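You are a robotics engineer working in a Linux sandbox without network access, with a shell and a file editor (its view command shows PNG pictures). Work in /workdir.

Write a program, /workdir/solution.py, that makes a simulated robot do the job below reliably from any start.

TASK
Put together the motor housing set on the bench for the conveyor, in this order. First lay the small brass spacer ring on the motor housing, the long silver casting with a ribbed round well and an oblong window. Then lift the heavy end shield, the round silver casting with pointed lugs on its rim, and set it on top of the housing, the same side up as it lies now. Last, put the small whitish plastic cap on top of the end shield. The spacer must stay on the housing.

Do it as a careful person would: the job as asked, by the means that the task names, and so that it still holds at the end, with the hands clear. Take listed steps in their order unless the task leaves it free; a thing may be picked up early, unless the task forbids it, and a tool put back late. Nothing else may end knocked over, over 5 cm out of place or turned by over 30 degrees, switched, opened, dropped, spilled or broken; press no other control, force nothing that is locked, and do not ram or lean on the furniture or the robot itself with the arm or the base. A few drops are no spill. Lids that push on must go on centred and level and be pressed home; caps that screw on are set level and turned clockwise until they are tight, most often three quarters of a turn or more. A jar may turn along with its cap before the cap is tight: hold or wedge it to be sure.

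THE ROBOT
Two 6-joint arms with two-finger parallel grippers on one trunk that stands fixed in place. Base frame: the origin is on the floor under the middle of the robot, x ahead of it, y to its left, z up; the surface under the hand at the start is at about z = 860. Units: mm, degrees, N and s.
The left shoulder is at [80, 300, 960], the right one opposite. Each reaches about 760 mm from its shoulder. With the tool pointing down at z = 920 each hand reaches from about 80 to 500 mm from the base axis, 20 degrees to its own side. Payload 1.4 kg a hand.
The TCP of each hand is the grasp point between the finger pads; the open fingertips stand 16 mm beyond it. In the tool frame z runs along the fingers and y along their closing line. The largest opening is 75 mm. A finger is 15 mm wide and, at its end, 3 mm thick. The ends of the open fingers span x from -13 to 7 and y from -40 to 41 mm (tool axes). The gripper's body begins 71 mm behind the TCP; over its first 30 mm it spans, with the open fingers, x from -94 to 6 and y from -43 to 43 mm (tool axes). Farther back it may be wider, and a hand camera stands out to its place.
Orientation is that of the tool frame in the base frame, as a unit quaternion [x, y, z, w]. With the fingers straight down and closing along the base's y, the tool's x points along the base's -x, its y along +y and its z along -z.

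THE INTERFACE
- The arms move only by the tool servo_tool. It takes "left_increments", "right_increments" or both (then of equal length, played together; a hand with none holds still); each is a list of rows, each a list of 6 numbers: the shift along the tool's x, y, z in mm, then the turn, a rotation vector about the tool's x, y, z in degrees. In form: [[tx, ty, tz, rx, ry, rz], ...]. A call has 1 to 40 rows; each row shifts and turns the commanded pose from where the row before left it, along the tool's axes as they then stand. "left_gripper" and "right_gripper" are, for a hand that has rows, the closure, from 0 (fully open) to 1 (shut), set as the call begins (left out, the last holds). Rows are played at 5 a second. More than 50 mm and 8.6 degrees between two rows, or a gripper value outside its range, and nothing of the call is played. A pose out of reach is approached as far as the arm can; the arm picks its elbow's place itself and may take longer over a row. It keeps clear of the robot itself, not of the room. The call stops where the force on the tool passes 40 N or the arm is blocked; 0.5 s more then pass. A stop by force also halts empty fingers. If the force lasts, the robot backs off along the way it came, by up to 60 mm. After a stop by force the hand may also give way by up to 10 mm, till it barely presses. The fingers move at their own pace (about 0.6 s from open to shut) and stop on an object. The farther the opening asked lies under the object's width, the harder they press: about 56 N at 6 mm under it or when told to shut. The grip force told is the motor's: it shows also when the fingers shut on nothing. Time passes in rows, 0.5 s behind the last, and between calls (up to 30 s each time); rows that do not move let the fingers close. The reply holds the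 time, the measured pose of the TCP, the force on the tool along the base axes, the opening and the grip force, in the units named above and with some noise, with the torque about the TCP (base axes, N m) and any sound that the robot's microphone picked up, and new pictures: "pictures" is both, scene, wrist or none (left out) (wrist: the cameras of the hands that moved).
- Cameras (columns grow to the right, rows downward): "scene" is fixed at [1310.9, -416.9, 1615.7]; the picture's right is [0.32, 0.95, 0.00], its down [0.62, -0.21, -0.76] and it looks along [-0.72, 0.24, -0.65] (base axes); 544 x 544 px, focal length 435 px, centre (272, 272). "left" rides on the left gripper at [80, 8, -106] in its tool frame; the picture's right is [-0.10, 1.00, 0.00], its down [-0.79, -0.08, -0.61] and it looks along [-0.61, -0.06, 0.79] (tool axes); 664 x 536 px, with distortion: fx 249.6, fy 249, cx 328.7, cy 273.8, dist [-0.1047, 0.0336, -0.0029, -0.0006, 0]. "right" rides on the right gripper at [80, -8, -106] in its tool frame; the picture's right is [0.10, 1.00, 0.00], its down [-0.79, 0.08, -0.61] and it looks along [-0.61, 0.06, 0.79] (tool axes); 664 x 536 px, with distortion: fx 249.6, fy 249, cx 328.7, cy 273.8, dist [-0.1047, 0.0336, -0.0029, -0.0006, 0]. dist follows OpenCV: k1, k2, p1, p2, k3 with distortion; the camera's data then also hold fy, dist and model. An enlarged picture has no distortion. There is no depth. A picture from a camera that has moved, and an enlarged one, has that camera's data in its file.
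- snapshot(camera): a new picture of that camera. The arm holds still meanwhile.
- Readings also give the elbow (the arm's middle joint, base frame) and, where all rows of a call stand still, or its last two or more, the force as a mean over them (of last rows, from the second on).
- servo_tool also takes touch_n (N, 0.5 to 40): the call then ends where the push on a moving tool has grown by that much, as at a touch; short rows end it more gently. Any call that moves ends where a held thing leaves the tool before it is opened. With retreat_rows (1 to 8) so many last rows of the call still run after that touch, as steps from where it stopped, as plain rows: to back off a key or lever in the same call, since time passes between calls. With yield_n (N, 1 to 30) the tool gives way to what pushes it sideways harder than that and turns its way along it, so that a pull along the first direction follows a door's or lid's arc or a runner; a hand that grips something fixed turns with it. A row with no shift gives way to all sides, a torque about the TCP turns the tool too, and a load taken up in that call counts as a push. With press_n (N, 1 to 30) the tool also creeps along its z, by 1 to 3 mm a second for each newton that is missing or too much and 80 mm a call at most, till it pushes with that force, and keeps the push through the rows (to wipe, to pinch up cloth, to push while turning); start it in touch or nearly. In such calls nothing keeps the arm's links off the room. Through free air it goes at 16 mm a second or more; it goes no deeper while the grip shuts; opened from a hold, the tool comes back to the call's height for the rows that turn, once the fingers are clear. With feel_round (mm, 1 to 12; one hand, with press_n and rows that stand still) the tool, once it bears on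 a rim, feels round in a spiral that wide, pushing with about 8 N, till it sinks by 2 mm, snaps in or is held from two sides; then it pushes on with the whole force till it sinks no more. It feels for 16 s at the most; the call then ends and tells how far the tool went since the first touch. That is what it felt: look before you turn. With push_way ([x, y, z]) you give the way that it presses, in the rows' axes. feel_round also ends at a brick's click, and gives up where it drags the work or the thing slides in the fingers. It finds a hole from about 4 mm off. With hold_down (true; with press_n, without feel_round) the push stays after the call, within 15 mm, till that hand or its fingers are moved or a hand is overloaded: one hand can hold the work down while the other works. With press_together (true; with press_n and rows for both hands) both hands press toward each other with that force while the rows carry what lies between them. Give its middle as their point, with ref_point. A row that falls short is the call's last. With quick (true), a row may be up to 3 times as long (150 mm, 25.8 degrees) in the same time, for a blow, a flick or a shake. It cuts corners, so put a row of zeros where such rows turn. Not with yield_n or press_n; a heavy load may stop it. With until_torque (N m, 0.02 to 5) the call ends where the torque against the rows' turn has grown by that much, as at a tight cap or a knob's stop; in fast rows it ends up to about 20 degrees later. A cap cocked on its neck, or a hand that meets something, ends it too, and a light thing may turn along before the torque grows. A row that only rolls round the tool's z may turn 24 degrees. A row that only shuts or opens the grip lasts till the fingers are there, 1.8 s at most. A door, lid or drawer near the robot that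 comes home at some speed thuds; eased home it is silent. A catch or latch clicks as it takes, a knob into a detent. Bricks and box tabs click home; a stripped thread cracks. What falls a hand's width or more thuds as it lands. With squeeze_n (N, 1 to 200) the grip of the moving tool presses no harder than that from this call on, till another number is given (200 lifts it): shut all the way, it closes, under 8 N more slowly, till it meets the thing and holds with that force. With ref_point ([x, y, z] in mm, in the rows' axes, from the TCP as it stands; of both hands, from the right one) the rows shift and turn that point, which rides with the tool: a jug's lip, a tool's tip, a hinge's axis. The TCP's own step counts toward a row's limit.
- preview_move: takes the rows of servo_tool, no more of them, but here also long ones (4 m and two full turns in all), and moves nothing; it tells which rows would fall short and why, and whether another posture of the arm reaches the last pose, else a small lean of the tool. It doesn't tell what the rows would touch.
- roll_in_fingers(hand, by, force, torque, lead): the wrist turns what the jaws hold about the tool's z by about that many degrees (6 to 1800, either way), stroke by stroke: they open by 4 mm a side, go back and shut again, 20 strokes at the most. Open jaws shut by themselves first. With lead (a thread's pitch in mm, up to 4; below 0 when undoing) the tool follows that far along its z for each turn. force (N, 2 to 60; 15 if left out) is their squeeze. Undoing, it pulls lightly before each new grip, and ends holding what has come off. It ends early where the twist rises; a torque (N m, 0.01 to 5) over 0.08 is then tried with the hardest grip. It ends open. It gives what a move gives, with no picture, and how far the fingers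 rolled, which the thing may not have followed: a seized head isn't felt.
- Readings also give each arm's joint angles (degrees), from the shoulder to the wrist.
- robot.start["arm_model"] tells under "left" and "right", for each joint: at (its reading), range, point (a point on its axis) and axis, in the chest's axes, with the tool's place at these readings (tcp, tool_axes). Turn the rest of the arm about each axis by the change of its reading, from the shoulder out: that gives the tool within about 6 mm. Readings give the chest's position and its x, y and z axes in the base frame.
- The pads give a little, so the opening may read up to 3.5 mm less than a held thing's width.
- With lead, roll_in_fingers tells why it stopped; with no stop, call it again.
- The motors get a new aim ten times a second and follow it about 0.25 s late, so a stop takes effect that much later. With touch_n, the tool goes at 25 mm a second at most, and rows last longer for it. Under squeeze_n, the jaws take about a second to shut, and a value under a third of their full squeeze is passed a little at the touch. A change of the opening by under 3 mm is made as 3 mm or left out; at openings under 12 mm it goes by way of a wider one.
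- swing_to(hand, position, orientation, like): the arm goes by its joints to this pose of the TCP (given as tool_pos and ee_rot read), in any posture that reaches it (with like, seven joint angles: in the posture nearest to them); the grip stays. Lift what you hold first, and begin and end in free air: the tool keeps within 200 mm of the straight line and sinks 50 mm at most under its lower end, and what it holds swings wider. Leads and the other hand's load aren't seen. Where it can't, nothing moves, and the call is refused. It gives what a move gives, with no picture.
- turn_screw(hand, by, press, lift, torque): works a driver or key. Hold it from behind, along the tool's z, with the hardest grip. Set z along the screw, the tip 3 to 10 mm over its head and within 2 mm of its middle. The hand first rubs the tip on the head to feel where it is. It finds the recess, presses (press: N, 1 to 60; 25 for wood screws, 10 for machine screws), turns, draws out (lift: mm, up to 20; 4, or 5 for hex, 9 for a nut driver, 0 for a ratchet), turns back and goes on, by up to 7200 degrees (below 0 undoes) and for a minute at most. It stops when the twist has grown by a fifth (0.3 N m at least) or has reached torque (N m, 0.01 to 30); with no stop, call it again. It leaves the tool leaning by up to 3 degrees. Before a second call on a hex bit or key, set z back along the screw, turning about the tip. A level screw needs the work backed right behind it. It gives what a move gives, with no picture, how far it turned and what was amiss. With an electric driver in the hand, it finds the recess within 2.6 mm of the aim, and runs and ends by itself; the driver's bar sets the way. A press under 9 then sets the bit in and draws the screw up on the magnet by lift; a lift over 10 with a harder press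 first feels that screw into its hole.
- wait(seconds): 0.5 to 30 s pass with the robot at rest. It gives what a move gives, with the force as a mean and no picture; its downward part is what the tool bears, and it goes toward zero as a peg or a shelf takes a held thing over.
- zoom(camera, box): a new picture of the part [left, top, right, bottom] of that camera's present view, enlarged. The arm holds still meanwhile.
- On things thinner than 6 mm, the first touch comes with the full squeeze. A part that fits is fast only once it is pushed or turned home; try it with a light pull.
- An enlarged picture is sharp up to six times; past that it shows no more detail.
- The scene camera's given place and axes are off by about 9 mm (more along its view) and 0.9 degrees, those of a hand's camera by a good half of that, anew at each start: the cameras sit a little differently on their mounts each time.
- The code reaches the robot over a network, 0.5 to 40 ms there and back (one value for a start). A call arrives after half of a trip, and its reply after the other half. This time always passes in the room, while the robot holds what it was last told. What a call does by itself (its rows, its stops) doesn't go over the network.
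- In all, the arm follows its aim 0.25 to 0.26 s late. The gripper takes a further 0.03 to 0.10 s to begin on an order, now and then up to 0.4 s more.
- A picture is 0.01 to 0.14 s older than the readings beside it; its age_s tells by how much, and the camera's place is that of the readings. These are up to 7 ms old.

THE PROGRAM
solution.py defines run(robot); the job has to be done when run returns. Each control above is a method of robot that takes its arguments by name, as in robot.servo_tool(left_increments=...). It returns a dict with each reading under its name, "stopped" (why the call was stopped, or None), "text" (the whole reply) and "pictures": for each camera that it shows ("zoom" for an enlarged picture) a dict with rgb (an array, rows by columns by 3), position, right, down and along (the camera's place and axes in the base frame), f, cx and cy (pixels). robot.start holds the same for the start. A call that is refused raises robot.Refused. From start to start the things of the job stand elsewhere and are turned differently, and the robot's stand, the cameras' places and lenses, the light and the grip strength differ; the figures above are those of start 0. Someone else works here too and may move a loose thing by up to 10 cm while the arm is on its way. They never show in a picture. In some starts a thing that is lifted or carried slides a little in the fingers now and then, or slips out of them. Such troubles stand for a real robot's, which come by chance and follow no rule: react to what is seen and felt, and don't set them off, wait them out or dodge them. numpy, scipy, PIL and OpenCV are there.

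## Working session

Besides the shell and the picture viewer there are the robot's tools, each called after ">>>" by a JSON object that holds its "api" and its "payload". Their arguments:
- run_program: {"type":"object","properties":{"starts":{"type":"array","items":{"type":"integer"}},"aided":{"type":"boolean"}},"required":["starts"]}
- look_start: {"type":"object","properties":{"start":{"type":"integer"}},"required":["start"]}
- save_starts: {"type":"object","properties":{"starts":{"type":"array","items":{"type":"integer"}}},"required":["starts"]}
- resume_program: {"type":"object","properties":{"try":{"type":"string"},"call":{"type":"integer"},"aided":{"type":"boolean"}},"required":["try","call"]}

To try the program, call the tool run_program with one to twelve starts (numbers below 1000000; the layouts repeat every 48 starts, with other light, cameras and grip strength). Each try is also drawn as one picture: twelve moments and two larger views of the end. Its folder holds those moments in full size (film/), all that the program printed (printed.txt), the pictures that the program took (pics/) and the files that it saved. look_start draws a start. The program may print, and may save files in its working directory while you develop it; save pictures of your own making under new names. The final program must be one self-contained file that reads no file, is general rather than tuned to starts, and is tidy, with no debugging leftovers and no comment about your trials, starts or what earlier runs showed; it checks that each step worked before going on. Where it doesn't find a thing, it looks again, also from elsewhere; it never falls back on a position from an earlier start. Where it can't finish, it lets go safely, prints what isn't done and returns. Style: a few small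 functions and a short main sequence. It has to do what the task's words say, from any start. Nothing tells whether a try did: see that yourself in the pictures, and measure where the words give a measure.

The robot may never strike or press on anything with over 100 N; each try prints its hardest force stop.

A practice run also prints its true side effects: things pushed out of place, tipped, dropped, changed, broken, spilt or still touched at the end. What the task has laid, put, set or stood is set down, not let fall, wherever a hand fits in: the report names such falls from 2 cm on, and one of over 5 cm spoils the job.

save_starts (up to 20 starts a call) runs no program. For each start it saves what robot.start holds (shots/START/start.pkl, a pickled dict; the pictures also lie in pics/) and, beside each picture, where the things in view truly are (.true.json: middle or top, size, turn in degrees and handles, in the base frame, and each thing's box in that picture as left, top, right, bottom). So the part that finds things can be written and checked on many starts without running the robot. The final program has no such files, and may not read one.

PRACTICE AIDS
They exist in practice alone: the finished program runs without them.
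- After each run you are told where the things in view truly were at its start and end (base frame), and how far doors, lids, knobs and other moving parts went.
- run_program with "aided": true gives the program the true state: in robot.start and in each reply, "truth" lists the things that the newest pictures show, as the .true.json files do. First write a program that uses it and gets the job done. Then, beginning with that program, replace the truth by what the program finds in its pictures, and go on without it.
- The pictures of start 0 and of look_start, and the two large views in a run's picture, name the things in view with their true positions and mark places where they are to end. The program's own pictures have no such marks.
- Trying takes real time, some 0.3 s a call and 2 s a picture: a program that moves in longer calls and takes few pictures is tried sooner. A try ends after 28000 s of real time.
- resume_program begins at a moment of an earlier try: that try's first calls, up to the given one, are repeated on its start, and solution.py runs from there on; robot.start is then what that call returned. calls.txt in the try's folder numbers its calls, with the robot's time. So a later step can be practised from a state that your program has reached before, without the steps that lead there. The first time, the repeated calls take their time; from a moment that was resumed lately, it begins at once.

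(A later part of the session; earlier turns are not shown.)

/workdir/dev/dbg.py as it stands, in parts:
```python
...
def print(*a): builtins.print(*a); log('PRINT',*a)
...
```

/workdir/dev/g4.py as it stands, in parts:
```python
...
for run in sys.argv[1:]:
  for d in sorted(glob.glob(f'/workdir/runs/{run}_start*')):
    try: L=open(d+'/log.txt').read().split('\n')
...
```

```bash
cd /workdir && cat dev/mont.py; ls runs/059_start1009/pics | head -100 | tr '\n' ' '; python3 - <<'E'
from PIL import Image
print(Image.open('/workdir/runs/059_start1009/film/06_123s.png').size)
E
cat runs/059_start1009/printed.txt
```

```text
#!/usr/bin/env python3
import sys,cv2,numpy as np,os
# usage: mont.py cols height files...
cols=int(sys.argv[1]);H=int(sys.argv[2]);ims=[]
for f in sys.argv[3:]:
    a=cv2.imread(f);a=cv2.resize(a,(int(a.shape[1]*H/a.shape[0]),H),interpolation=cv2.INTER_AREA)
    cv2.putText(a,f.split('/')[1][-8:]+' '+os.path.basename(f)[:-4],(4,14),0,.45,(0,0,255),1);ims.append(a)
W=max(a.shape[1] for a in ims);ims=[np.pad(a,((0,0),(0,W-a.shape[1]),(0,0))) for a in ims]
while len(ims)%cols:ims.append(ims[0]*0)
cv2.imwrite('/workdir/dev/v.png',np.vstack([np.hstack(ims[i:i+cols]) for i in range(0,len(ims),cols)]))
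000_left.json 000_left.png 000_right.json 000_right.png 000_scene.json 000_scene.png 006_zoom.json 006_zoom.png 010_zoom.json 010_zoom.png 012_left.json 012_left.png 015_zoom.json 015_zoom.png 016_zoom.json 016_zoom.png 017_zoom.json 017_zoom.png 018_zoom.json 018_zoom.png 019_zoom.json 019_zoom.png 021_zoom.json 021_zoom.png 022_zoom.json 022_zoom.png 023_zoom.json 023_zoom.png 029_left.json 029_left.png 031_zoom.json 031_zoom.png 036_left.json 036_left.png 038_zoom.json 038_zoom.png 052_left.json 052_left.png 057_left.json 057_left.png 067_left.json 067_left.png 069_zoom.json 069_zoom.png 073_zoom.json 073_zoom.png 074_zoom.json 074_zoom.png 075_zoom.json 075_zoom.png 076_zoom.json 076_zoom.png 082_zoom.json 082_zoom.png 084_right.json 084_right.png 088_right.json 088_right.png 103_zoom.json 103_zoom.png 108_right.json 108_right.png 115_right.json 115_right.png 141_zoom.json 141_zoom.png 142_zoom.json 142_zoom.png 143_zoom.json 143_zoom.png 149_left.json 149_left.png 153_left.json 153_left.png 175_zoom.json 175_zoom.png 176_zoom.json 176_zoom.png 177_zoom.json 177_zoom.png 182_left.json 182_left.png 184_zoom.json 184_zoom.png 190_left.json 190_left.png 192_zoom.json 192_zoom.png 206_left.json 206_left.png 213_left.json 213_left.png 224_left.json 224_left.png 226_zoom.json 226_zoom.png 229_zoom.json 229_zoom.png 230_zoom.json 230_zoom.png (640, 400)
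Trying again: the end shield did not follow the hand.
Done.
```

```bash
cd /workdir && cat > dev/chk.py <<'E'
import sys,glob,cv2,numpy as np,os
run=sys.argv[1]; part=int(sys.argv[2])
ds=sorted(glob.glob(f'runs/{run}_start*'),key=lambda d:int(d.split('start')[1]))[part*6:part*6+6]
rows=[]
for d in ds:
    fs=sorted(glob.glob(d+'/film/*.png')); row=[]
    for f in [fs[i] for i in (5,6,7,8,9,11)]:
        a=cv2.imread(f); h,w=a.shape[:2]
        a=cv2.resize(a[130:390,w//2-130:w//2+130],(250,250),interpolation=cv2.INTER_AREA)
        cv2.putText(a,d.split('start')[1]+' '+os.path.basename(f)[3:-4],(4,14),0,.45,(0,0,255),1);row.append(a)
    rows.append(np.hstack(row))
cv2.imwrite(f'dev/v{part}.png',np.vstack(rows))
E
python3 dev/chk.py 059 0; python3 dev/chk.py 059 1
```

```text
(no output)
```

View /workdir/dev/v0.png

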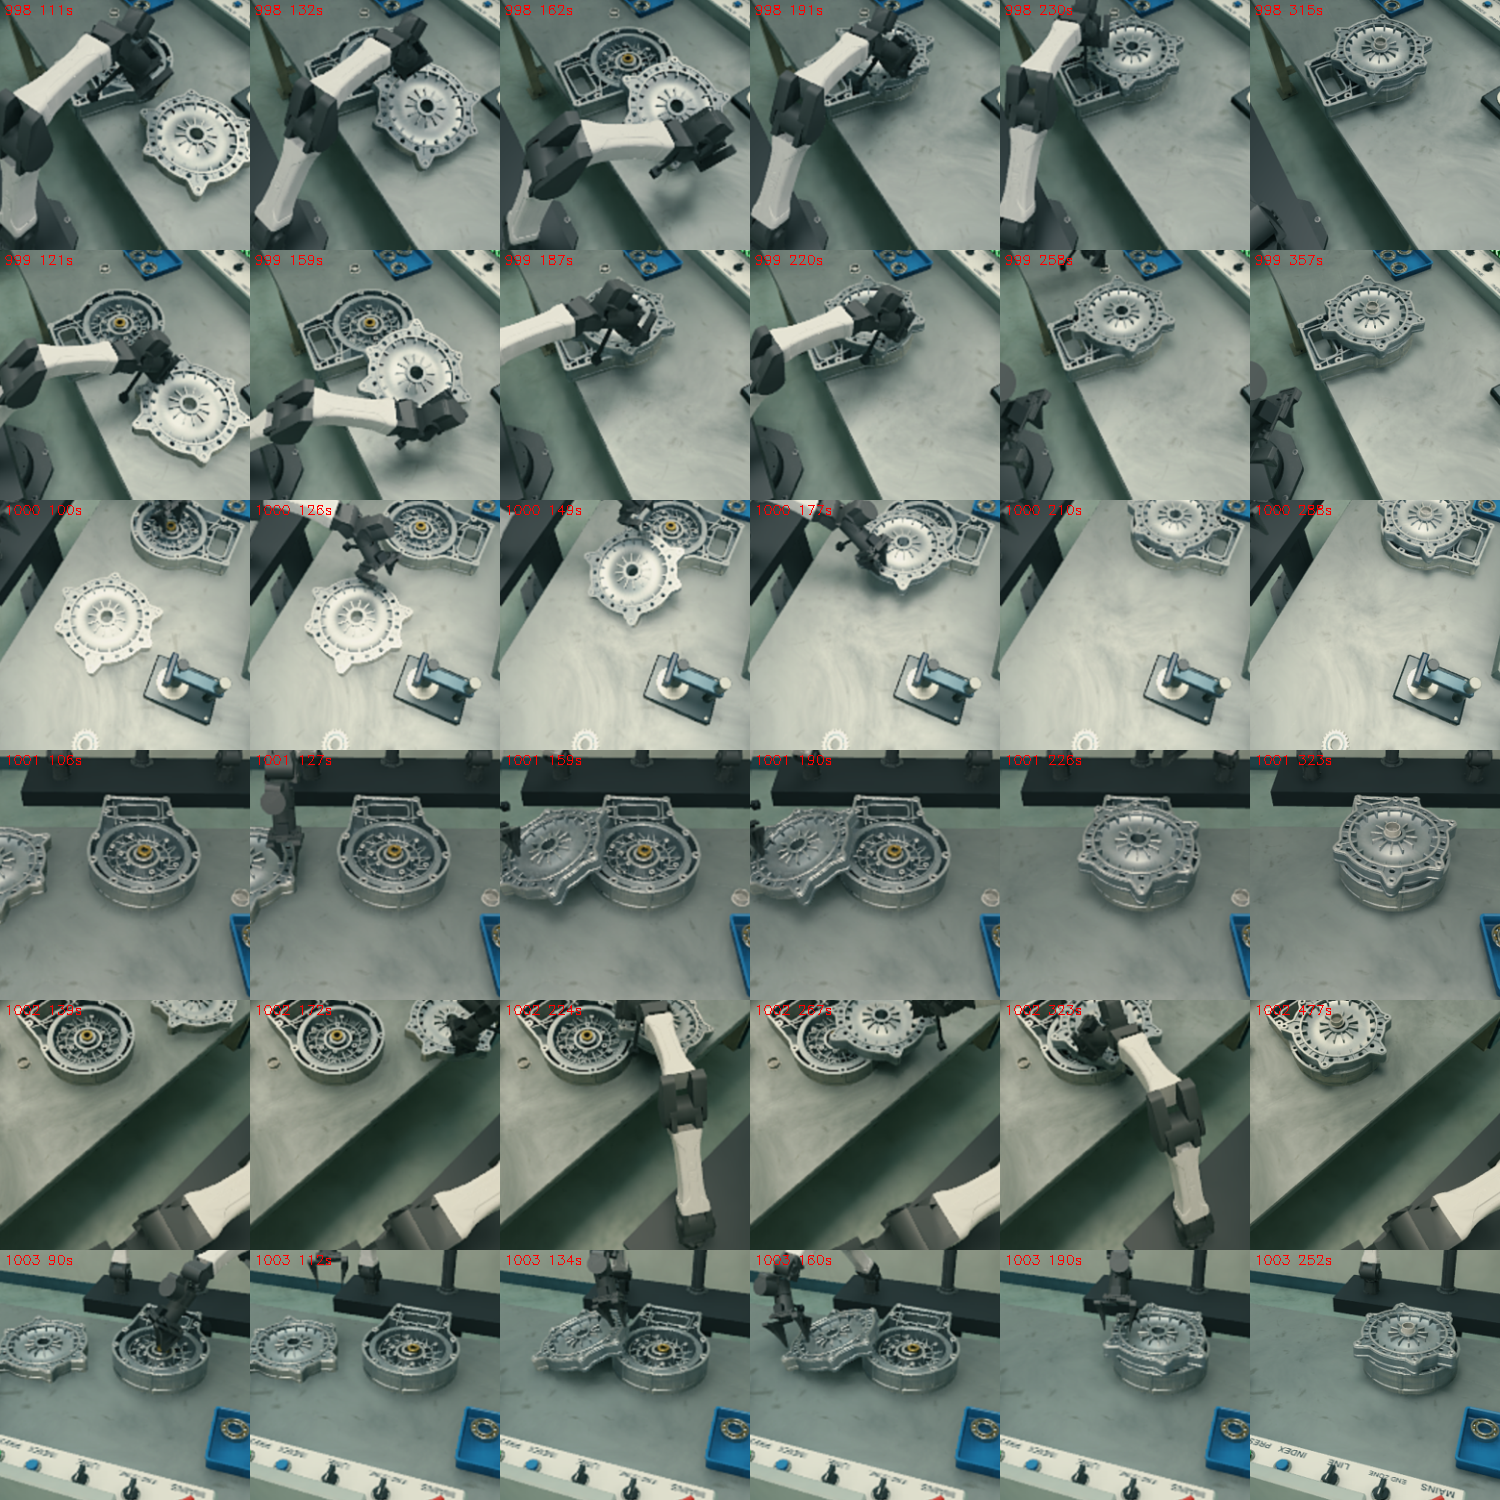

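View /workdir/dev/v1.png

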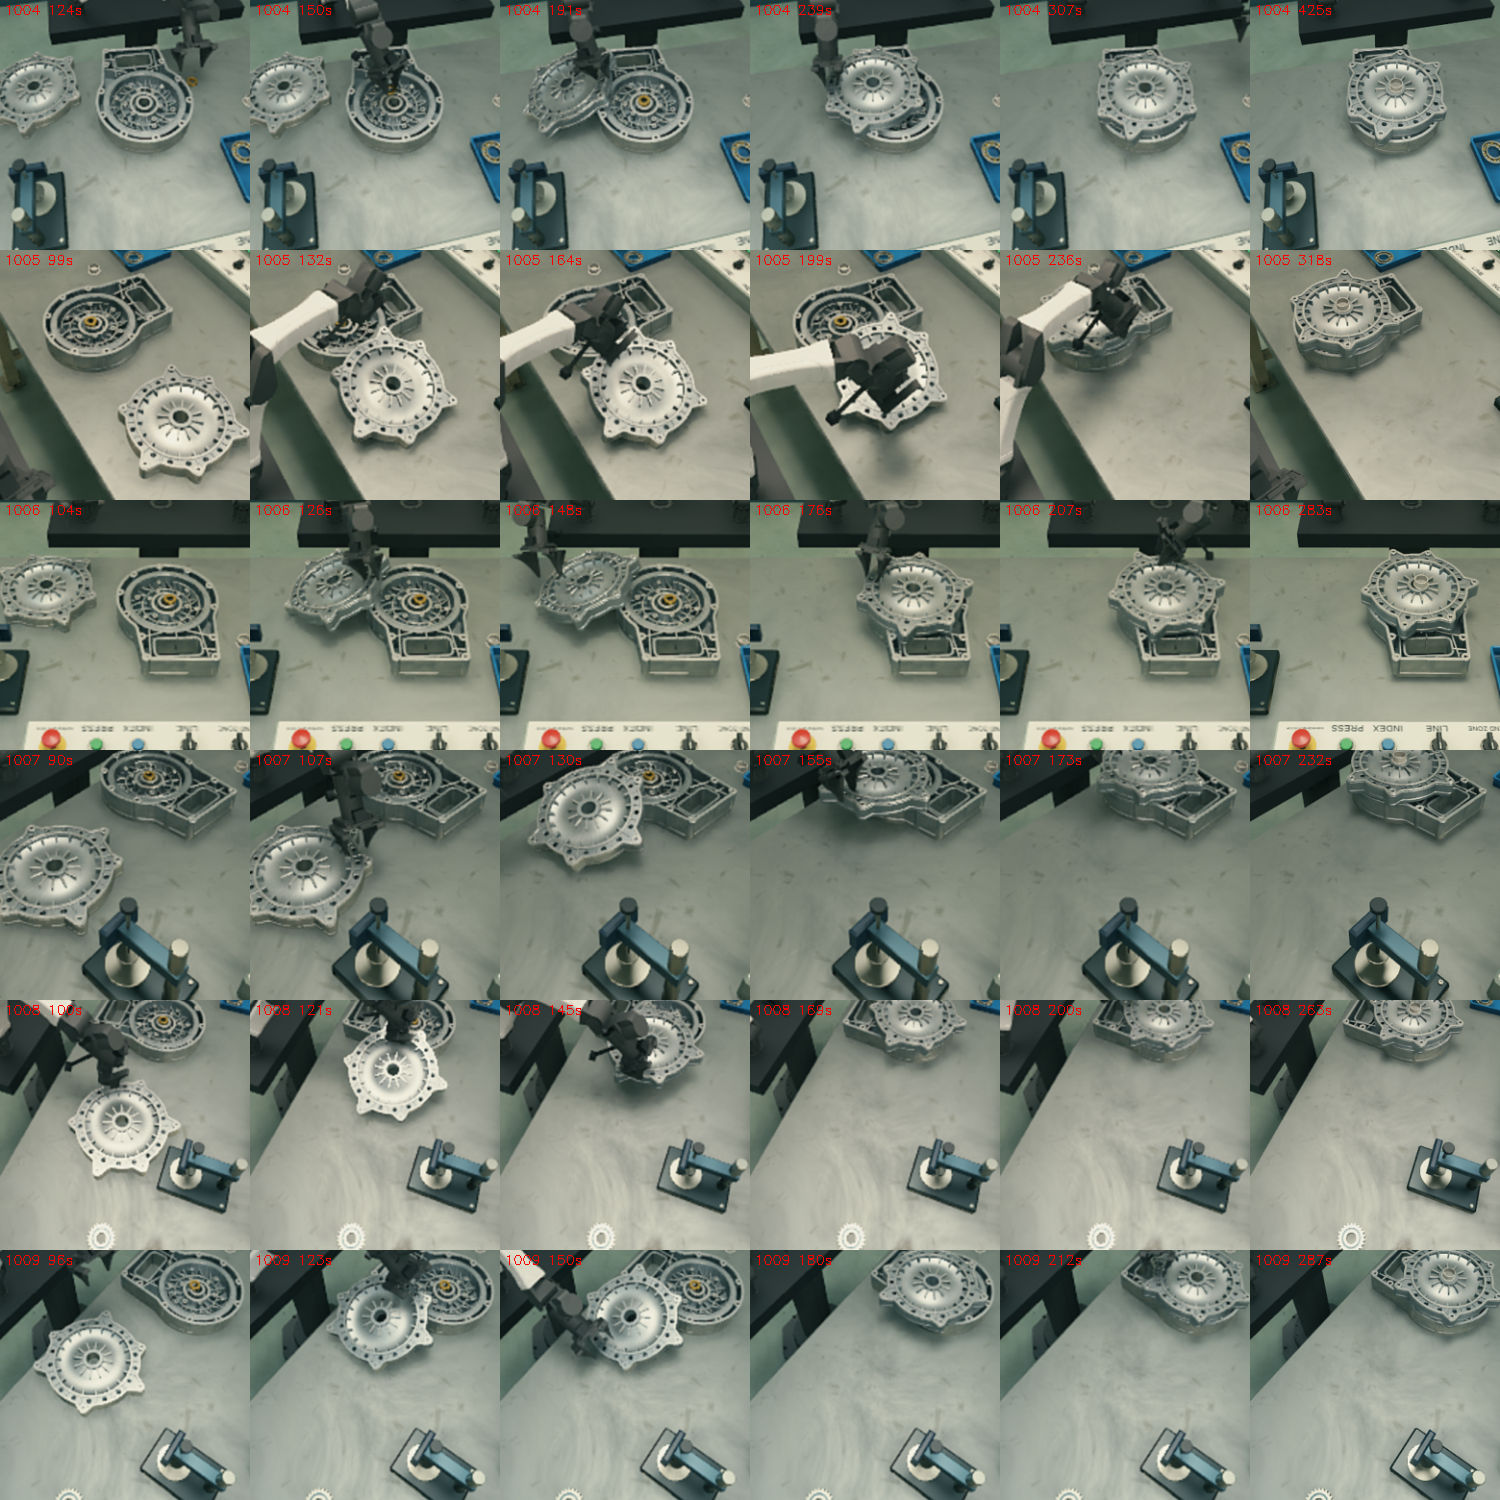

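>>> {"api": "run_program", "payload": {"starts": [2018,2021,2024,2027,2030,2033,2036,2039,2042,2045,2048,2051]}}

```text
start 2018: the program ran to its end; ended at 376 s after 258 calls; force stops 0; side effects: none; picture: runs/060_start2018/film.png
truly, at the start (base frame, mm): twelve millimetre brass spacer middle [527.0, 199.0, 866.0], turned -117.0 degrees; motor housing middle [557.0, -100.0, 899.0], turned 0.0 degrees; end shield middle [548.0, -503.0, 884.0], turned 1.0 degrees; blanking cap middle [646.0, 262.0, 870.0], turned -91.0 degrees; kitchen scale tare button middle [654.0, 495.0, 879.0], slid to -0.0 (shut 0.0, open 2.0); kitchen scale middle [740.0, 550.0, 869.0], turned -90.0 degrees; ball bearing middle [828.0, 248.0, 872.0], turned -90.0 degrees
truly, at the end (base frame, mm): motor housing middle [557.0, -100.0, 899.0], turned 0.0 degrees; end shield middle [598.0, -97.0, 962.0], turned 25.0 degrees; blanking cap middle [601.0, -98.0, 996.0], turned -128.0 degrees
truly, parts that move: kitchen scale tare button slides from 0 (shut) to 2 (open) mm: -0 at the start, -0 to -0 on the way, -0 at the end; gauge plunger slides from 0 (shut) to 35 (open) mm: -0 at the start, -0 to -0 on the way, -0 at the end; heater start button slides from 0 (shut) to 4 (open) mm: -0 at the start, -0 to -0 on the way, -0 at the end
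Done.

start 2021: the program ran to its end; ended at 264 s after 184 calls; force stops 0; side effects: none; picture: runs/060_start2021/film.png
truly, at the start (base frame, mm): twelve millimetre brass spacer middle [376.0, 184.0, 866.0], turned -168.0 degrees; motor housing middle [489.0, -145.0, 899.0], turned 1.0 degrees; end shield middle [516.0, -539.0, 884.0], turned 92.0 degrees; blanking cap middle [614.0, 157.0, 870.0], turned -51.0 degrees; kitchen scale tare button middle [654.0, 495.0, 879.0], slid to -0.0 (shut 0.0, open 2.0); kitchen scale middle [740.0, 550.0, 869.0], turned -90.0 degrees; ball bearing middle [828.0, 205.0, 872.0], turned -90.0 degrees
truly, at the end (base frame, mm): motor housing middle [489.0, -145.0, 899.0], turned 1.0 degrees; end shield middle [527.0, -152.0, 962.0], turned 89.0 degrees; blanking cap middle [532.0, -156.0, 996.0], turned -79.0 degrees
truly, parts that move: kitchen scale tare button slides from 0 (shut) to 2 (open) mm: -0 at the start, -0 to -0 on the way, -0 at the end; gauge plunger slides from 0 (shut) to 35 (open) mm: -0 at the start, -0 to -0 on the way, -0 at the end; heater start button slides from 0 (shut) to 4 (open) mm: -0 at the start, -0 to -0 on the way, -0 at the end; mains switch turns from -45 (shut) to 45 (open) degrees: 45 at the start, 45 to 45 on the way, 45 at the end
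Done.

start 2024: the program ran to its end; ended at 266 s after 179 calls; force stops 0; side effects: none; picture: runs/060_start2024/film.png
truly, at the start (base frame, mm): twelve millimetre brass spacer middle [326.0, 177.0, 866.0], turned -7.0 degrees; motor housing middle [619.0, 45.0, 899.0], turned 175.0 degrees; end shield middle [514.0, -363.0, 884.0], turned -126.0 degrees; blanking cap middle [480.0, 270.0, 870.0], turned -90.0 degrees; ball bearing middle [708.0, 283.0, 872.0], turned -70.0 degrees; ball bearing middle [708.0, 378.0, 872.0], turned -90.0 degrees; kitchen scale tare button middle [604.0, 545.0, 879.0], slid to -0.0 (shut 0.0, open 2.0); bearing tray middle [750.0, 330.0, 877.0], turned -90.0 degrees; ball bearing middle [791.0, 378.0, 872.0], turned -50.0 degrees; kitchen scale middle [690.0, 600.0, 869.0], turned -90.0 degrees
truly, at the end (base frame, mm): motor housing middle [619.0, 45.0, 899.0], turned 175.0 degrees; end shield middle [575.0, 42.0, 962.0], turned -155.0 degrees; blanking cap middle [574.0, 44.0, 996.0], turned -109.0 degrees
truly, parts that move: kitchen scale tare button slides from 0 (shut) to 2 (open) mm: -0 at the start, -0 to -0 on the way, -0 at the end; gauge plunger slides from 0 (shut) to 35 (open) mm: -0 at the start, -0 to -0 on the way, -0 at the end; heater start button slides from 0 (shut) to 4 (open) mm: -0 at the start, -0 to -0 on the way, -0 at the end
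Done.

start 2027: the program ran to its end; ended at 286 s after 190 calls; force stops 0; side effects: none; picture: runs/060_start2027/film.png
truly, at the start (base frame, mm): twelve millimetre brass spacer middle [426.0, 335.0, 866.0], turned 155.0 degrees; motor housing middle [593.0, 135.0, 899.0], turned -1.0 degrees; end shield middle [588.0, -363.0, 884.0], turned 36.0 degrees; blanking cap middle [672.0, 403.0, 870.0], turned -168.0 degrees; kitchen scale tare button middle [704.0, 545.0, 879.0], slid to -0.0 (shut 0.0, open 2.0)
truly, at the end (base frame, mm): motor housing middle [593.0, 136.0, 899.0], turned -1.0 degrees; end shield middle [629.0, 134.0, 962.0], turned 32.0 degrees; blanking cap middle [634.0, 134.0, 996.0], turned 163.0 degrees
truly, parts that move: kitchen scale tare button slides from 0 (shut) to 2 (open) mm: -0 at the start, -0 to -0 on the way, -0 at the end; gauge plunger slides from 0 (shut) to 35 (open) mm: -0 at the start, -0 to -0 on the way, -0 at the end; heater start button slides from 0 (shut) to 4 (open) mm: -0 at the start, -0 to -0 on the way, -0 at the end
Done.

start 2030: the program ran to its end; ended at 298 s after 184 calls; force stops 0; side effects: none; picture: runs/060_start2030/film.png
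truly, at the start (base frame, mm): twelve millimetre brass spacer middle [540.0, 363.0, 866.0], turned -109.0 degrees; motor housing middle [708.0, 77.0, 899.0], turned -180.0 degrees; end shield middle [476.0, -280.0, 884.0], turned 87.0 degrees; blanking cap middle [610.0, 269.0, 870.0], turned 151.0 degrees; steel pinion middle [690.0, -550.0, 871.0], turned -90.0 degrees
truly, at the end (base frame, mm): motor housing middle [708.0, 77.0, 899.0], turned -180.0 degrees; end shield middle [659.0, 72.0, 962.0], turned 70.0 degrees; blanking cap middle [659.0, 75.0, 996.0], turned 134.0 degrees
truly, parts that move: kitchen scale tare button slides from 0 (shut) to 2 (open) mm: -0 at the start, -0 to -0 on the way, -0 at the end; index button slides from 0 (shut) to 4 (open) mm: -0 at the start, -0 to -0 on the way, -0 at the end; line switch turns from -45 (shut) to 45 (open) degrees: 0 at the start, 0 to 0 on the way, 0 at the end; gauge plunger slides from 0 (shut) to 35 (open) mm: -0 at the start, -0 to -0 on the way, -0 at the end; end zone switch turns from -45 (shut) to 45 (open) degrees: 0 at the start, 0 to 0 on the way, 0 at the end; mains switch turns from -45 (shut) to 45 (open) degrees: 45 at the start, 45 to 45 on the way, 45 at the end
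Done.

start 2033: the program ran to its end; ended at 370 s after 237 calls; force stops 0; side effects: none; picture: runs/060_start2033/film.png
truly, at the start (base frame, mm): twelve millimetre brass spacer middle [438.0, 308.0, 866.0], turned -88.0 degrees; motor housing middle [708.0, 134.0, 899.0], turned 177.0 degrees; end shield middle [507.0, -289.0, 884.0], turned 6.0 degrees; blanking cap middle [646.0, 437.0, 870.0], turned 159.0 degrees; kitchen scale tare button middle [604.0, 645.0, 879.0], slid to -0.0 (shut 0.0, open 2.0); ball bearing middle [816.0, 383.0, 872.0], turned -70.0 degrees; steel pinion middle [640.0, -600.0, 871.0], turned -90.0 degrees
truly, at the end (base frame, mm): motor housing middle [708.0, 134.0, 899.0], turned 177.0 degrees; end shield middle [658.0, 142.0, 962.0], turned -3.0 degrees; blanking cap middle [661.0, 136.0, 996.0], turned 129.0 degrees
truly, parts that move: kitchen scale tare button slides from 0 (shut) to 2 (open) mm: -0 at the start, -0 to -0 on the way, -0 at the end; end zone switch turns from -45 (shut) to 45 (open) degrees: 0 at the start, 0 to 0 on the way, 0 at the end; line switch turns from -45 (shut) to 45 (open) degrees: 0 at the start, 0 to 0 on the way, 0 at the end; mains switch turns from -45 (shut) to 45 (open) degrees: 45 at the start, 45 to 45 on the way, 45 at the end; index button slides from 0 (shut) to 4 (open) mm: -0 at the start, -0 to -0 on the way, -0 at the end; gauge plunger slides from 0 (shut) to 35 (open) mm: -0 at the start, -0 to -0 on the way, -0 at the end; heater start button slides from 0 (shut) to 4 (open) mm: -0 at the start, -0 to -0 on the way, -0 at the end
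Trying again: the spacer is not where it was.
Done.

start 2036: the program ran to its end; ended at 419 s after 262 calls; force stops 0; side effects: none; picture: runs/060_start2036/film.png
truly, at the start (base frame, mm): twelve millimetre brass spacer middle [500.0, 385.0, 866.0], turned -103.0 degrees; motor housing middle [687.0, 29.0, 899.0], turned -178.0 degrees; end shield middle [563.0, -404.0, 884.0], turned -180.0 degrees; blanking cap middle [599.0, 230.0, 870.0], turned -124.0 degrees; kitchen scale middle [690.0, 600.0, 869.0], turned -90.0 degrees
truly, at the end (base frame, mm): motor housing middle [687.0, 29.0, 899.0], turned -178.0 degrees; end shield middle [642.0, 16.0, 962.0], turned -168.0 degrees; blanking cap middle [638.0, 21.0, 996.0], turned -82.0 degrees
truly, parts that move: kitchen scale tare button slides from 0 (shut) to 2 (open) mm: -0 at the start, -0 to -0 on the way, -0 at the end; heater start button slides from 0 (shut) to 4 (open) mm: -0 at the start, -0 to -0 on the way, -0 at the end; line switch turns from -45 (shut) to 45 (open) degrees: 0 at the start, 0 to 0 on the way, 0 at the end; end zone switch turns from -45 (shut) to 45 (open) degrees: 0 at the start, 0 to 0 on the way, 0 at the end; index button slides from 0 (shut) to 4 (open) mm: -0 at the start, -0 to -0 on the way, -0 at the end; mains switch turns from -45 (shut) to 45 (open) degrees: 45 at the start, 45 to 45 on the way, 45 at the end; gauge plunger slides from 0 (shut) to 35 (open) mm: -0 at the start, -0 to -0 on the way, -0 at the end; emergency stop slides from 0 (shut) to 8 (open) mm: 0 at the start, 0 to 0 on the way, 0 at the end
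Trying again: the cap is not where it was.
Done.

start 2039: the program ran to its end; ended at 311 s after 197 calls; force stops 0; side effects: none; picture: runs/060_start2039/film.png
truly, at the start (base frame, mm): twelve millimetre brass spacer middle [357.0, 266.0, 866.0], turned 6.0 degrees; motor housing middle [685.0, 119.0, 899.0], turned -177.0 degrees; end shield middle [459.0, -261.0, 884.0], turned 176.0 degrees; blanking cap middle [598.0, 331.0, 870.0], turned -100.0 degrees; steel pinion middle [640.0, -500.0, 871.0], turned -90.0 degrees
truly, at the end (base frame, mm): twelve millimetre brass spacer middle [633.0, 123.0, 923.0], turned 32.0 degrees; motor housing middle [685.0, 119.0, 899.0], turned -177.0 degrees; end shield middle [633.0, 106.0, 962.0], turned 169.0 degrees; blanking cap middle [632.0, 114.0, 996.0], turned -119.0 degrees
truly, parts that move: index button slides from 0 (shut) to 4 (open) mm: -0 at the start, -0 to -0 on the way, -0 at the end; gauge plunger slides from 0 (shut) to 35 (open) mm: -0 at the start, -0 to -0 on the way, -0 at the end; line switch turns from -45 (shut) to 45 (open) degrees: 0 at the start, 0 to 0 on the way, 0 at the end; press button slides from 0 (shut) to 4 (open) mm: -0 at the start, -0 to -0 on the way, -0 at the end; end zone switch turns from -45 (shut) to 45 (open) degrees: 0 at the start, 0 to 0 on the way, 0 at the end
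Done.

start 2042: the program ran to its end; ended at 292 s after 203 calls; force stops 0; side effects: none; picture: runs/060_start2042/film.png
truly, at the start (base frame, mm): twelve millimetre brass spacer middle [525.0, 302.0, 866.0], turned -136.0 degrees; motor housing middle [522.0, -58.0, 899.0], turned -5.0 degrees; end shield middle [616.0, -400.0, 884.0], turned -96.0 degrees; blanking cap middle [716.0, 194.0, 870.0], turned -41.0 degrees
truly, at the end (base frame, mm): motor housing middle [522.0, -58.0, 899.0], turned -5.0 degrees; end shield middle [571.0, -68.0, 962.0], turned -97.0 degrees; blanking cap middle [570.0, -69.0, 996.0], turned -69.0 degrees
truly, parts that move: kitchen scale tare button slides from 0 (shut) to 2 (open) mm: -0 at the start, -0 to -0 on the way, -0 at the end; heater start button slides from 0 (shut) to 4 (open) mm: -0 at the start, -0 to -0 on the way, -0 at the end; gauge plunger slides from 0 (shut) to 35 (open) mm: -0 at the start, -0 to -0 on the way, -0 at the end; mains switch turns from -45 (shut) to 45 (open) degrees: 45 at the start, 45 to 45 on the way, 45 at the end; end zone switch turns from -45 (shut) to 45 (open) degrees: 0 at the start, 0 to 0 on the way, 0 at the end
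Trying again: the spacer is not where it was.
Done.

start 2045: the program ran to its end; ended at 388 s after 260 calls; force stops 1, the hardest at 40 N; side effects: none; picture: runs/060_start2045/film.png
truly, at the start (base frame, mm): twelve millimetre brass spacer middle [363.0, -14.0, 866.0], turned 39.0 degrees; motor housing middle [626.0, -137.0, 899.0], turned -1.0 degrees; end shield middle [524.0, -494.0, 884.0], turned -90.0 degrees; blanking cap middle [635.0, 111.0, 870.0], turned -61.0 degrees; kitchen scale tare button middle [604.0, 545.0, 879.0], slid to -0.0 (shut 0.0, open 2.0); ball bearing middle [778.0, 184.0, 872.0], turned -90.0 degrees; kitchen scale middle [690.0, 600.0, 869.0], turned -90.0 degrees; ball bearing middle [778.0, 89.0, 872.0], turned -70.0 degrees
truly, at the end (base frame, mm): motor housing middle [626.0, -136.0, 899.0], turned -1.0 degrees; end shield middle [666.0, -139.0, 962.0], turned -114.0 degrees; blanking cap middle [659.0, -137.0, 996.0], turned -101.0 degrees
truly, parts that move: kitchen scale tare button slides from 0 (shut) to 2 (open) mm: -0 at the start, -0 to -0 on the way, -0 at the end; gauge plunger slides from 0 (shut) to 35 (open) mm: -0 at the start, -0 to -0 on the way, -0 at the end; index button slides from 0 (shut) to 4 (open) mm: -0 at the start, -0 to -0 on the way, -0 at the end; press button slides from 0 (shut) to 4 (open) mm: -0 at the start, -0 to -0 on the way, -0 at the end; line switch turns from -45 (shut) to 45 (open) degrees: 0 at the start, 0 to 0 on the way, 0 at the end; emergency stop slides from 0 (shut) to 8 (open) mm: 0 at the start, 0 to 0 on the way, 0 at the end; end zone switch turns from -45 (shut) to 45 (open) degrees: 0 at the start, 0 to 0 on the way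, 0 at the end; mains switch turns from -45 (shut) to 45 (open) degrees: 45 at the start, 45 to 45 on the way, 45 at the end
Trying again: the spacer is not where it was.
Trying again: the end shield did not follow the hand.
Done.

start 2048: the program ran to its end; ended at 316 s after 186 calls; force stops 0; side effects: none; picture: runs/060_start2048/film.png
truly, at the start (base frame, mm): twelve millimetre brass spacer middle [496.0, 169.0, 866.0], turned -63.0 degrees; motor housing middle [439.0, -70.0, 899.0], turned 0.0 degrees; end shield middle [488.0, -476.0, 884.0], turned -108.0 degrees; blanking cap middle [571.0, 225.0, 870.0], turned 55.0 degrees; ball bearing middle [710.0, 278.0, 872.0], turned -90.0 degrees; ball bearing middle [710.0, 183.0, 872.0], turned -70.0 degrees; kitchen scale middle [690.0, 500.0, 869.0], turned -90.0 degrees; bearing tray middle [752.0, 230.0, 877.0], turned -90.0 degrees; ball bearing middle [793.0, 278.0, 872.0], turned -50.0 degrees
truly, at the end (base frame, mm): motor housing middle [439.0, -70.0, 899.0], turned 0.0 degrees; end shield middle [490.0, -78.0, 962.0], turned -113.0 degrees; blanking cap middle [482.0, -75.0, 996.0], turned 19.0 degrees
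truly, parts that move: kitchen scale tare button slides from 0 (shut) to 2 (open) mm: -0 at the start, -0 to -0 on the way, -0 at the end; gauge plunger slides from 0 (shut) to 35 (open) mm: -0 at the start, -0 to -0 on the way, -0 at the end; heater start button slides from 0 (shut) to 4 (open) mm: -0 at the start, -0 to -0 on the way, -0 at the end
Done.

start 2051: the program ran to its end; ended at 409 s after 226 calls; force stops 0; side effects: none; picture: runs/060_start2051/film.png
truly, at the start (base frame, mm): twelve millimetre brass spacer middle [412.0, 12.0, 866.0], turned -59.0 degrees; motor housing middle [586.0, -186.0, 899.0], turned -3.0 degrees; end shield middle [574.0, -545.0, 884.0], turned -90.0 degrees; blanking cap middle [680.0, 80.0, 870.0], turned 176.0 degrees; kitchen scale tare button middle [654.0, 495.0, 879.0], slid to -0.0 (shut 0.0, open 2.0); kitchen scale middle [740.0, 550.0, 869.0], turned -90.0 degrees
truly, at the end (base frame, mm): motor housing middle [586.0, -186.0, 899.0], turned -3.0 degrees; end shield middle [637.0, -194.0, 962.0], turned -113.0 degrees; blanking cap middle [639.0, -191.0, 996.0], turned 134.0 degrees
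truly, parts that move: kitchen scale tare button slides from 0 (shut) to 2 (open) mm: -0 at the start, -0 to -0 on the way, -0 at the end; gauge plunger slides from 0 (shut) to 35 (open) mm: -0 at the start, -0 to -0 on the way, -0 at the end; upper bench drawer slides from 0 (shut) to 380 (open) mm: 0 at the start, 0 to 0 on the way, 0 at the end; end zone switch turns from -45 (shut) to 45 (open) degrees: 0 at the start, 0 to 0 on the way, 0 at the end; mains switch turns from -45 (shut) to 45 (open) degrees: 45 at the start, 45 to 45 on the way, 45 at the end; line switch turns from -45 (shut) to 45 (open) degrees: 0 at the start, 0 to 0 on the way, 0 at the end
Done.
```

```bash
cd /workdir && cp solution.py dev/final_060.py && md5sum solution.py runs/060_start2018/solution.py && python3 dev/chk.py 060 0; python3 dev/chk.py 060 1; python3 - <<'E'
import cv2,numpy as np
a=np.hstack([cv2.imread(f'/workdir/dev/v{i}.png')[:,[*range(0,1000),*range(1250,1500)]] for i in (0,1)])
cv2.imwrite('/workdir/dev/v.png',cv2.resize(a,None,fx=0.76,fy=0.76,interpolation=cv2.INTER_AREA))
E
for d in 059_start1001 059_start1005 059_start1009 060_start2045; do echo; echo $d; awk '$4!="wait"{printf "%s:%s%s ", $1,int($2),substr($4,1,2)=="se"?"":substr($4,1,2)}' runs/$d/calls.txt | fold -w 4000 | cut -c450-1400; done
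```

```text
82d2723411a5e1efd29d649311e6dbf1  solution.py
82d2723411a5e1efd29d649311e6dbf1  runs/060_start2018/solution.py

059_start1001
83:107zo 84:108zo 85:109zo 86:113 87:114 89:115sn 90:117 91:118 93:119sn 94:121 95:122 96:124 97:126 98:133 99:135 100:137 101:140 102:142 103:144 104:144zo 105:148 106:149 108:150sn 109:152 111:153sn 112:155 113:156 114:157 115:158 116:161 117:164 118:166 119:169 120:171 121:173 122:173zo 123:176 124:177 125:178 127:179sn 128:181 129:182 131:183sn 132:185 133:185 134:187 135:190 136:193 137:195 138:196 139:197 140:199 141:200 142:201 143:203 144:204 145:205 146:207 147:208 148:210 149:212 150:215 151:216 152:217 153:219 154:219zo 155:225 156:227 158:228sn 159:230 160:231 161:231 162:232 164:233sn 165:235 166:236 167:237 168:239 169:241 170:243 171:244 172:245 173:248 174:250 175:253 176:255 177:256 178:260 179:260zo 180:261zo 181:262zo 182:266 183:267 184:268 185:269 187:270sn 189:271zo 190:272 192:273sn 194:274zo 195:276 196:276 197:277 198:278 199:280 200:282 201:284 202:287 203:288 204:290 205:294 206:294 208:295sn 209:298 210:298 21

059_start1005
:134 80:137 81:139 82:146 83:146zo 84:147zo 85:154 86:156 87:157 88:157 89:158 91:159sn 92:162 93:162 94:163 95:164 97:165sn 98:167 99:169 100:171 101:176 102:178 103:180 104:183 105:185 106:186 107:192 108:192zo 109:199 110:200 112:201sn 113:204 115:205sn 116:207 117:208 118:209 119:209 120:211 121:214 122:218 123:219 124:220 125:222 126:223 127:224 128:226 129:228 130:229 131:231 132:232 133:234 134:236 135:238 136:240 137:242 138:244 139:251 140:251zo 141:252zo 142:253zo 143:258 144:260 145:260 146:261 147:262 149:263sn 151:264zo 152:266 153:267 154:268 156:269sn 158:270zo 159:271 160:272 161:274 162:276 163:279 164:281 165:282 166:285 167:288 168:289 169:290 171:291sn 172:293 173:294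 175:295sn 176:297 177:298 178:300 179:301 180:304 181:306 182:308 184:309sn 186:310zo 187:316 188:317zo 189:318zo 

059_start1009
0:124 81:125 82:131 83:131zo 84:134 85:136 86:136 88:137sn 89:140 90:141 91:142 92:142 94:143sn 95:145 96:146 97:147 98:148 99:150 100:152 101:156 102:157 103:158 104:160 105:161 106:162 107:164 108:165 109:166 110:167 111:170 112:172 113:174 114:175 115:179 116:179zo 117:180zo 118:181zo 119:187 120:189 121:190 123:191sn 124:193 125:194 127:195sn 128:197 129:198 130:200 131:202 132:204 133:205 134:206 135:208 136:209 137:210 138:211 139:212 140:214 141:217 142:219 143:221 144:222 145:225 146:225zo 147:226zo 148:227zo 149:230 150:232 151:232 153:233sn 155:234zo 156:236 157:237 158:238 160:239sn 162:240zo 163:241 164:242 165:244 166:246 167:248 168:251 169:252 170:254 171:257 172:258 173:259 175:260sn 176:262 177:263 178:264 179:265 181:266sn 182:268 183:269 184:269 185:271 186:273 187:275 188:277 189:279 191:280sn 193:281zo 194:283 195:286 196:286zo 197:287zo 

060_start2045
 82:112 83:115 84:115zo 85:117zo 86:117zo 87:118zo 88:122 89:123 91:124sn 92:127 94:128sn 95:130 96:132 97:134 98:141 99:143 100:145 101:147 102:149 103:150 104:153 105:153zo 106:159 107:160 109:161sn 110:164 111:165 113:166sn 114:168 115:169 116:172 117:176 118:177 119:178 120:180 121:181 122:182 123:184 124:185 125:186 126:188 127:189 128:190 129:192 130:195 131:197 132:198 133:200 134:200zo 135:201zo 136:202zo 137:206 138:208 139:208 140:209 141:210 143:211sn 144:213 146:214sn 147:216 148:218 149:221 150:222 151:224 152:225 153:226 154:228 155:229 156:231 157:233 158:236 159:238 160:239 161:241 162:241zo 163:242zo 164:243zo 165:244zo 166:245zo 167:246zo 168:247zo 169:248zo 170:250zo 171:251zo 172:252zo 173:253zo 174:254zo 175:258 177:259zo 179:260sn 181:261zo 182:264 183:268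 185:269sn 186:273 187:288 188:289 189:290 191:291sn 193:292zo 194:294 196:295sn 198:296zo 199:297 200:300 201:302 202:304 203:306 204:308 205:310 206:311 207:313 
```

View /workdir/dev/v.png

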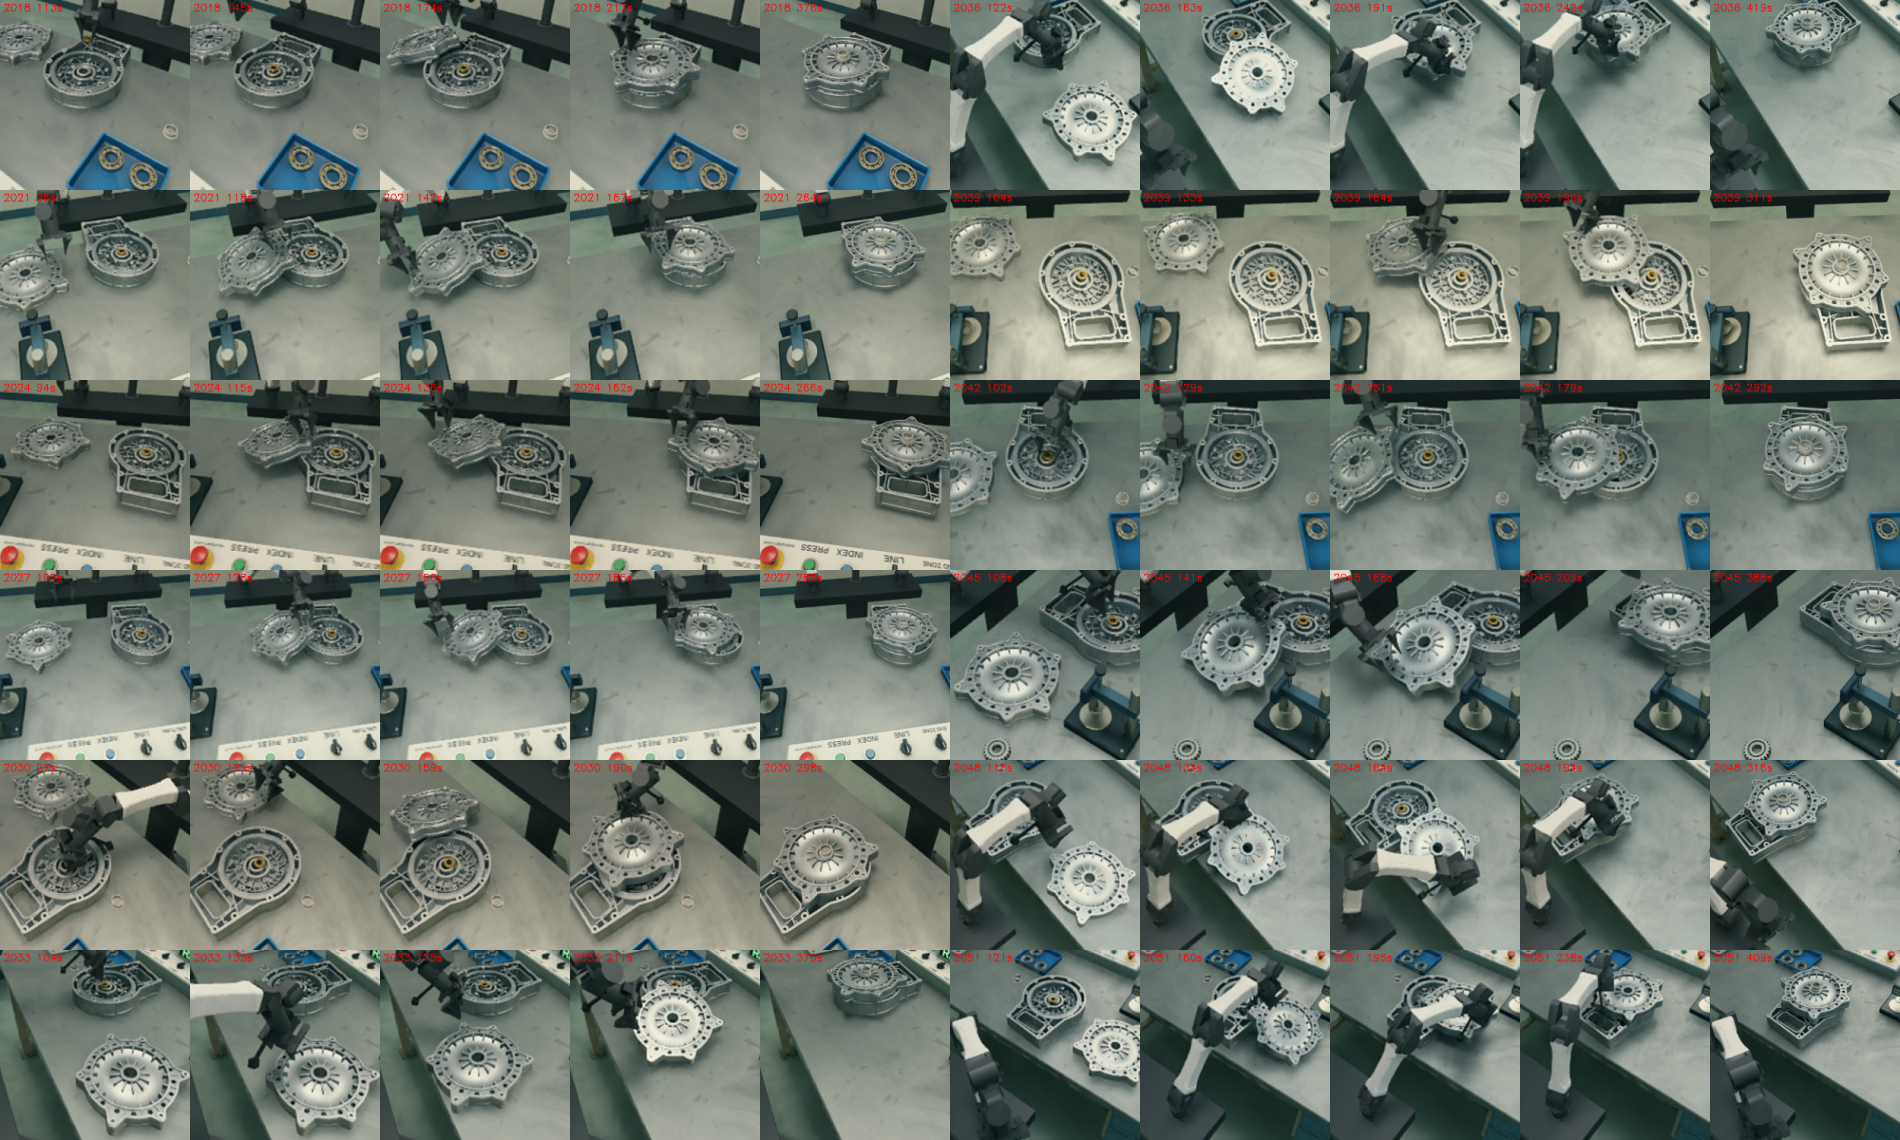

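```bash
cd /workdir && sed -n 70,82p runs/059_start1005/calls.txt | tr '\n' ';' && cat > solution.py <<'E'
def run(robot):
    s = robot.start
    print("STOPPED:", s.get("stopped"))
    print({k: v for k, v in s.items() if "width" in k or "force" in k or "sound" in k or "tool_pos" in k})
E
```

```text
70 116.7 s servo_tool;71 117.4 s servo_tool;72 118.5 s wait;73 118.5 s snapshot;74 120.5 s servo_tool;75 122.5 s servo_tool;76 125.0 s servo_tool;77 130.2 s servo_tool;78 132.3 s servo_tool;79 134.5 s servo_tool;80 137.2 s servo_tool;81 139.2 s servo_tool;82 146.0 s servo_tool;
```

>>> {"api": "resume_program", "payload": {"try": "059_start1001", "call": 117}}

```text
start 1001: the program ran to its end; ended at 165 s after 0 calls; force stops 0; side effects: none; picture: runs/061_start1001/film.png
truly, at the start (base frame, mm): twelve millimetre brass spacer middle [473.0, 247.0, 866.0], turned -89.0 degrees; motor housing middle [486.0, -20.0, 899.0], turned 0.0 degrees; end shield middle [549.0, -426.0, 884.0], turned 164.0 degrees; blanking cap middle [635.0, 227.0, 870.0], turned -94.0 degrees; kitchen scale tare button middle [654.0, 495.0, 879.0], slid to -0.0 (shut 0.0, open 2.0); ball bearing middle [757.0, 328.0, 872.0], turned -90.0 degrees; ball bearing middle [757.0, 233.0, 872.0], turned -70.0 degrees; bearing tray middle [799.0, 280.0, 877.0], turned -90.0 degrees; kitchen scale middle [740.0, 550.0, 869.0], turned -90.0 degrees; ball bearing middle [840.0, 328.0, 872.0], turned -50.0 degrees
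truly, at the end (base frame, mm): twelve millimetre brass spacer middle [524.0, -17.0, 923.0], turned -114.0 degrees; motor housing middle [486.0, -20.0, 899.0], turned 0.0 degrees; end shield middle [528.0, -268.0, 928.0], turned 157.0 degrees; blanking cap middle [635.0, 227.0, 870.0], turned -94.0 degrees; gauge plunger middle [850.0, -520.0, 1006.0], slid to -0.0 (shut 0.0, open 35.0)
truly, parts that move: kitchen scale tare button slides from 0 (shut) to 2 (open) mm: -0 at the start, -0 to -0 on the way, -0 at the end; heater start button slides from 0 (shut) to 4 (open) mm: -0 at the start, -0 to -0 on the way, -0 at the end; gauge plunger slides from 0 (shut) to 35 (open) mm: -0 at the start, -0 to -0 on the way, -0 at the end
STOPPED: stopped in row 12 (right hand): the held thing left the tool; the commanded pose is now the measured one
{'left_tool_pos': [294.0, 301.2, 1173.4], 'left_contact_force': [-0.1, 0.4, -0.2], 'left_grip_width': 75.1, 'left_grip_force': 0.0, 'right_tool_pos': [539.9, -340.7, 1025.6], 'right_contact_force': [0.7, 0.4, 0.5], 'right_grip_width': 0.0, 'right_grip_force': 40.4}
```

>>> {"api": "resume_program", "payload": {"try": "059_start1009", "call": 110}}

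```text
start 1009: the program ran to its end; ended at 168 s after 0 calls; force stops 1, the hardest at 40 N; side effects: end shield is still touched; picture: runs/062_start1009/film.png
truly, at the start (base frame, mm): twelve millimetre brass spacer middle [461.0, 270.0, 866.0], turned 43.0 degrees; motor housing middle [589.0, 80.0, 899.0], turned 0.0 degrees; end shield middle [503.0, -322.0, 884.0], turned 148.0 degrees; blanking cap middle [628.0, 368.0, 870.0], turned 2.0 degrees; kitchen scale middle [740.0, 650.0, 869.0], turned -90.0 degrees
truly, at the end (base frame, mm): twelve millimetre brass spacer middle [620.0, 85.0, 923.0], turned 26.0 degrees; motor housing middle [589.0, 80.0, 899.0], turned 0.0 degrees; end shield middle [592.0, 25.0, 962.0], turned 160.0 degrees; blanking cap middle [628.0, 368.0, 870.0], turned 2.0 degrees; gauge plunger middle [850.0, -420.0, 1006.0], slid to -0.0 (shut 0.0, open 35.0)
truly, parts that move: gauge plunger slides from 0 (shut) to 35 (open) mm: -0 at the start, -0 to -0 on the way, -0 at the end
STOPPED: stopped in row 3 (right hand): the force on the tool passed its limit at 40 N (the readings are from after the stop); the commanded pose is now the measured one
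{'left_tool_pos': [295.9, 300.7, 1172.4], 'left_contact_force': [-1.2, 0.9, -0.3], 'left_grip_width': 75.0, 'left_grip_force': 0.0, 'right_tool_pos': [598.5, -100.5, 971.9], 'right_contact_force': [0.8, -0.2, 1.0], 'right_grip_width': 33.5, 'right_grip_force': 53.1}
```

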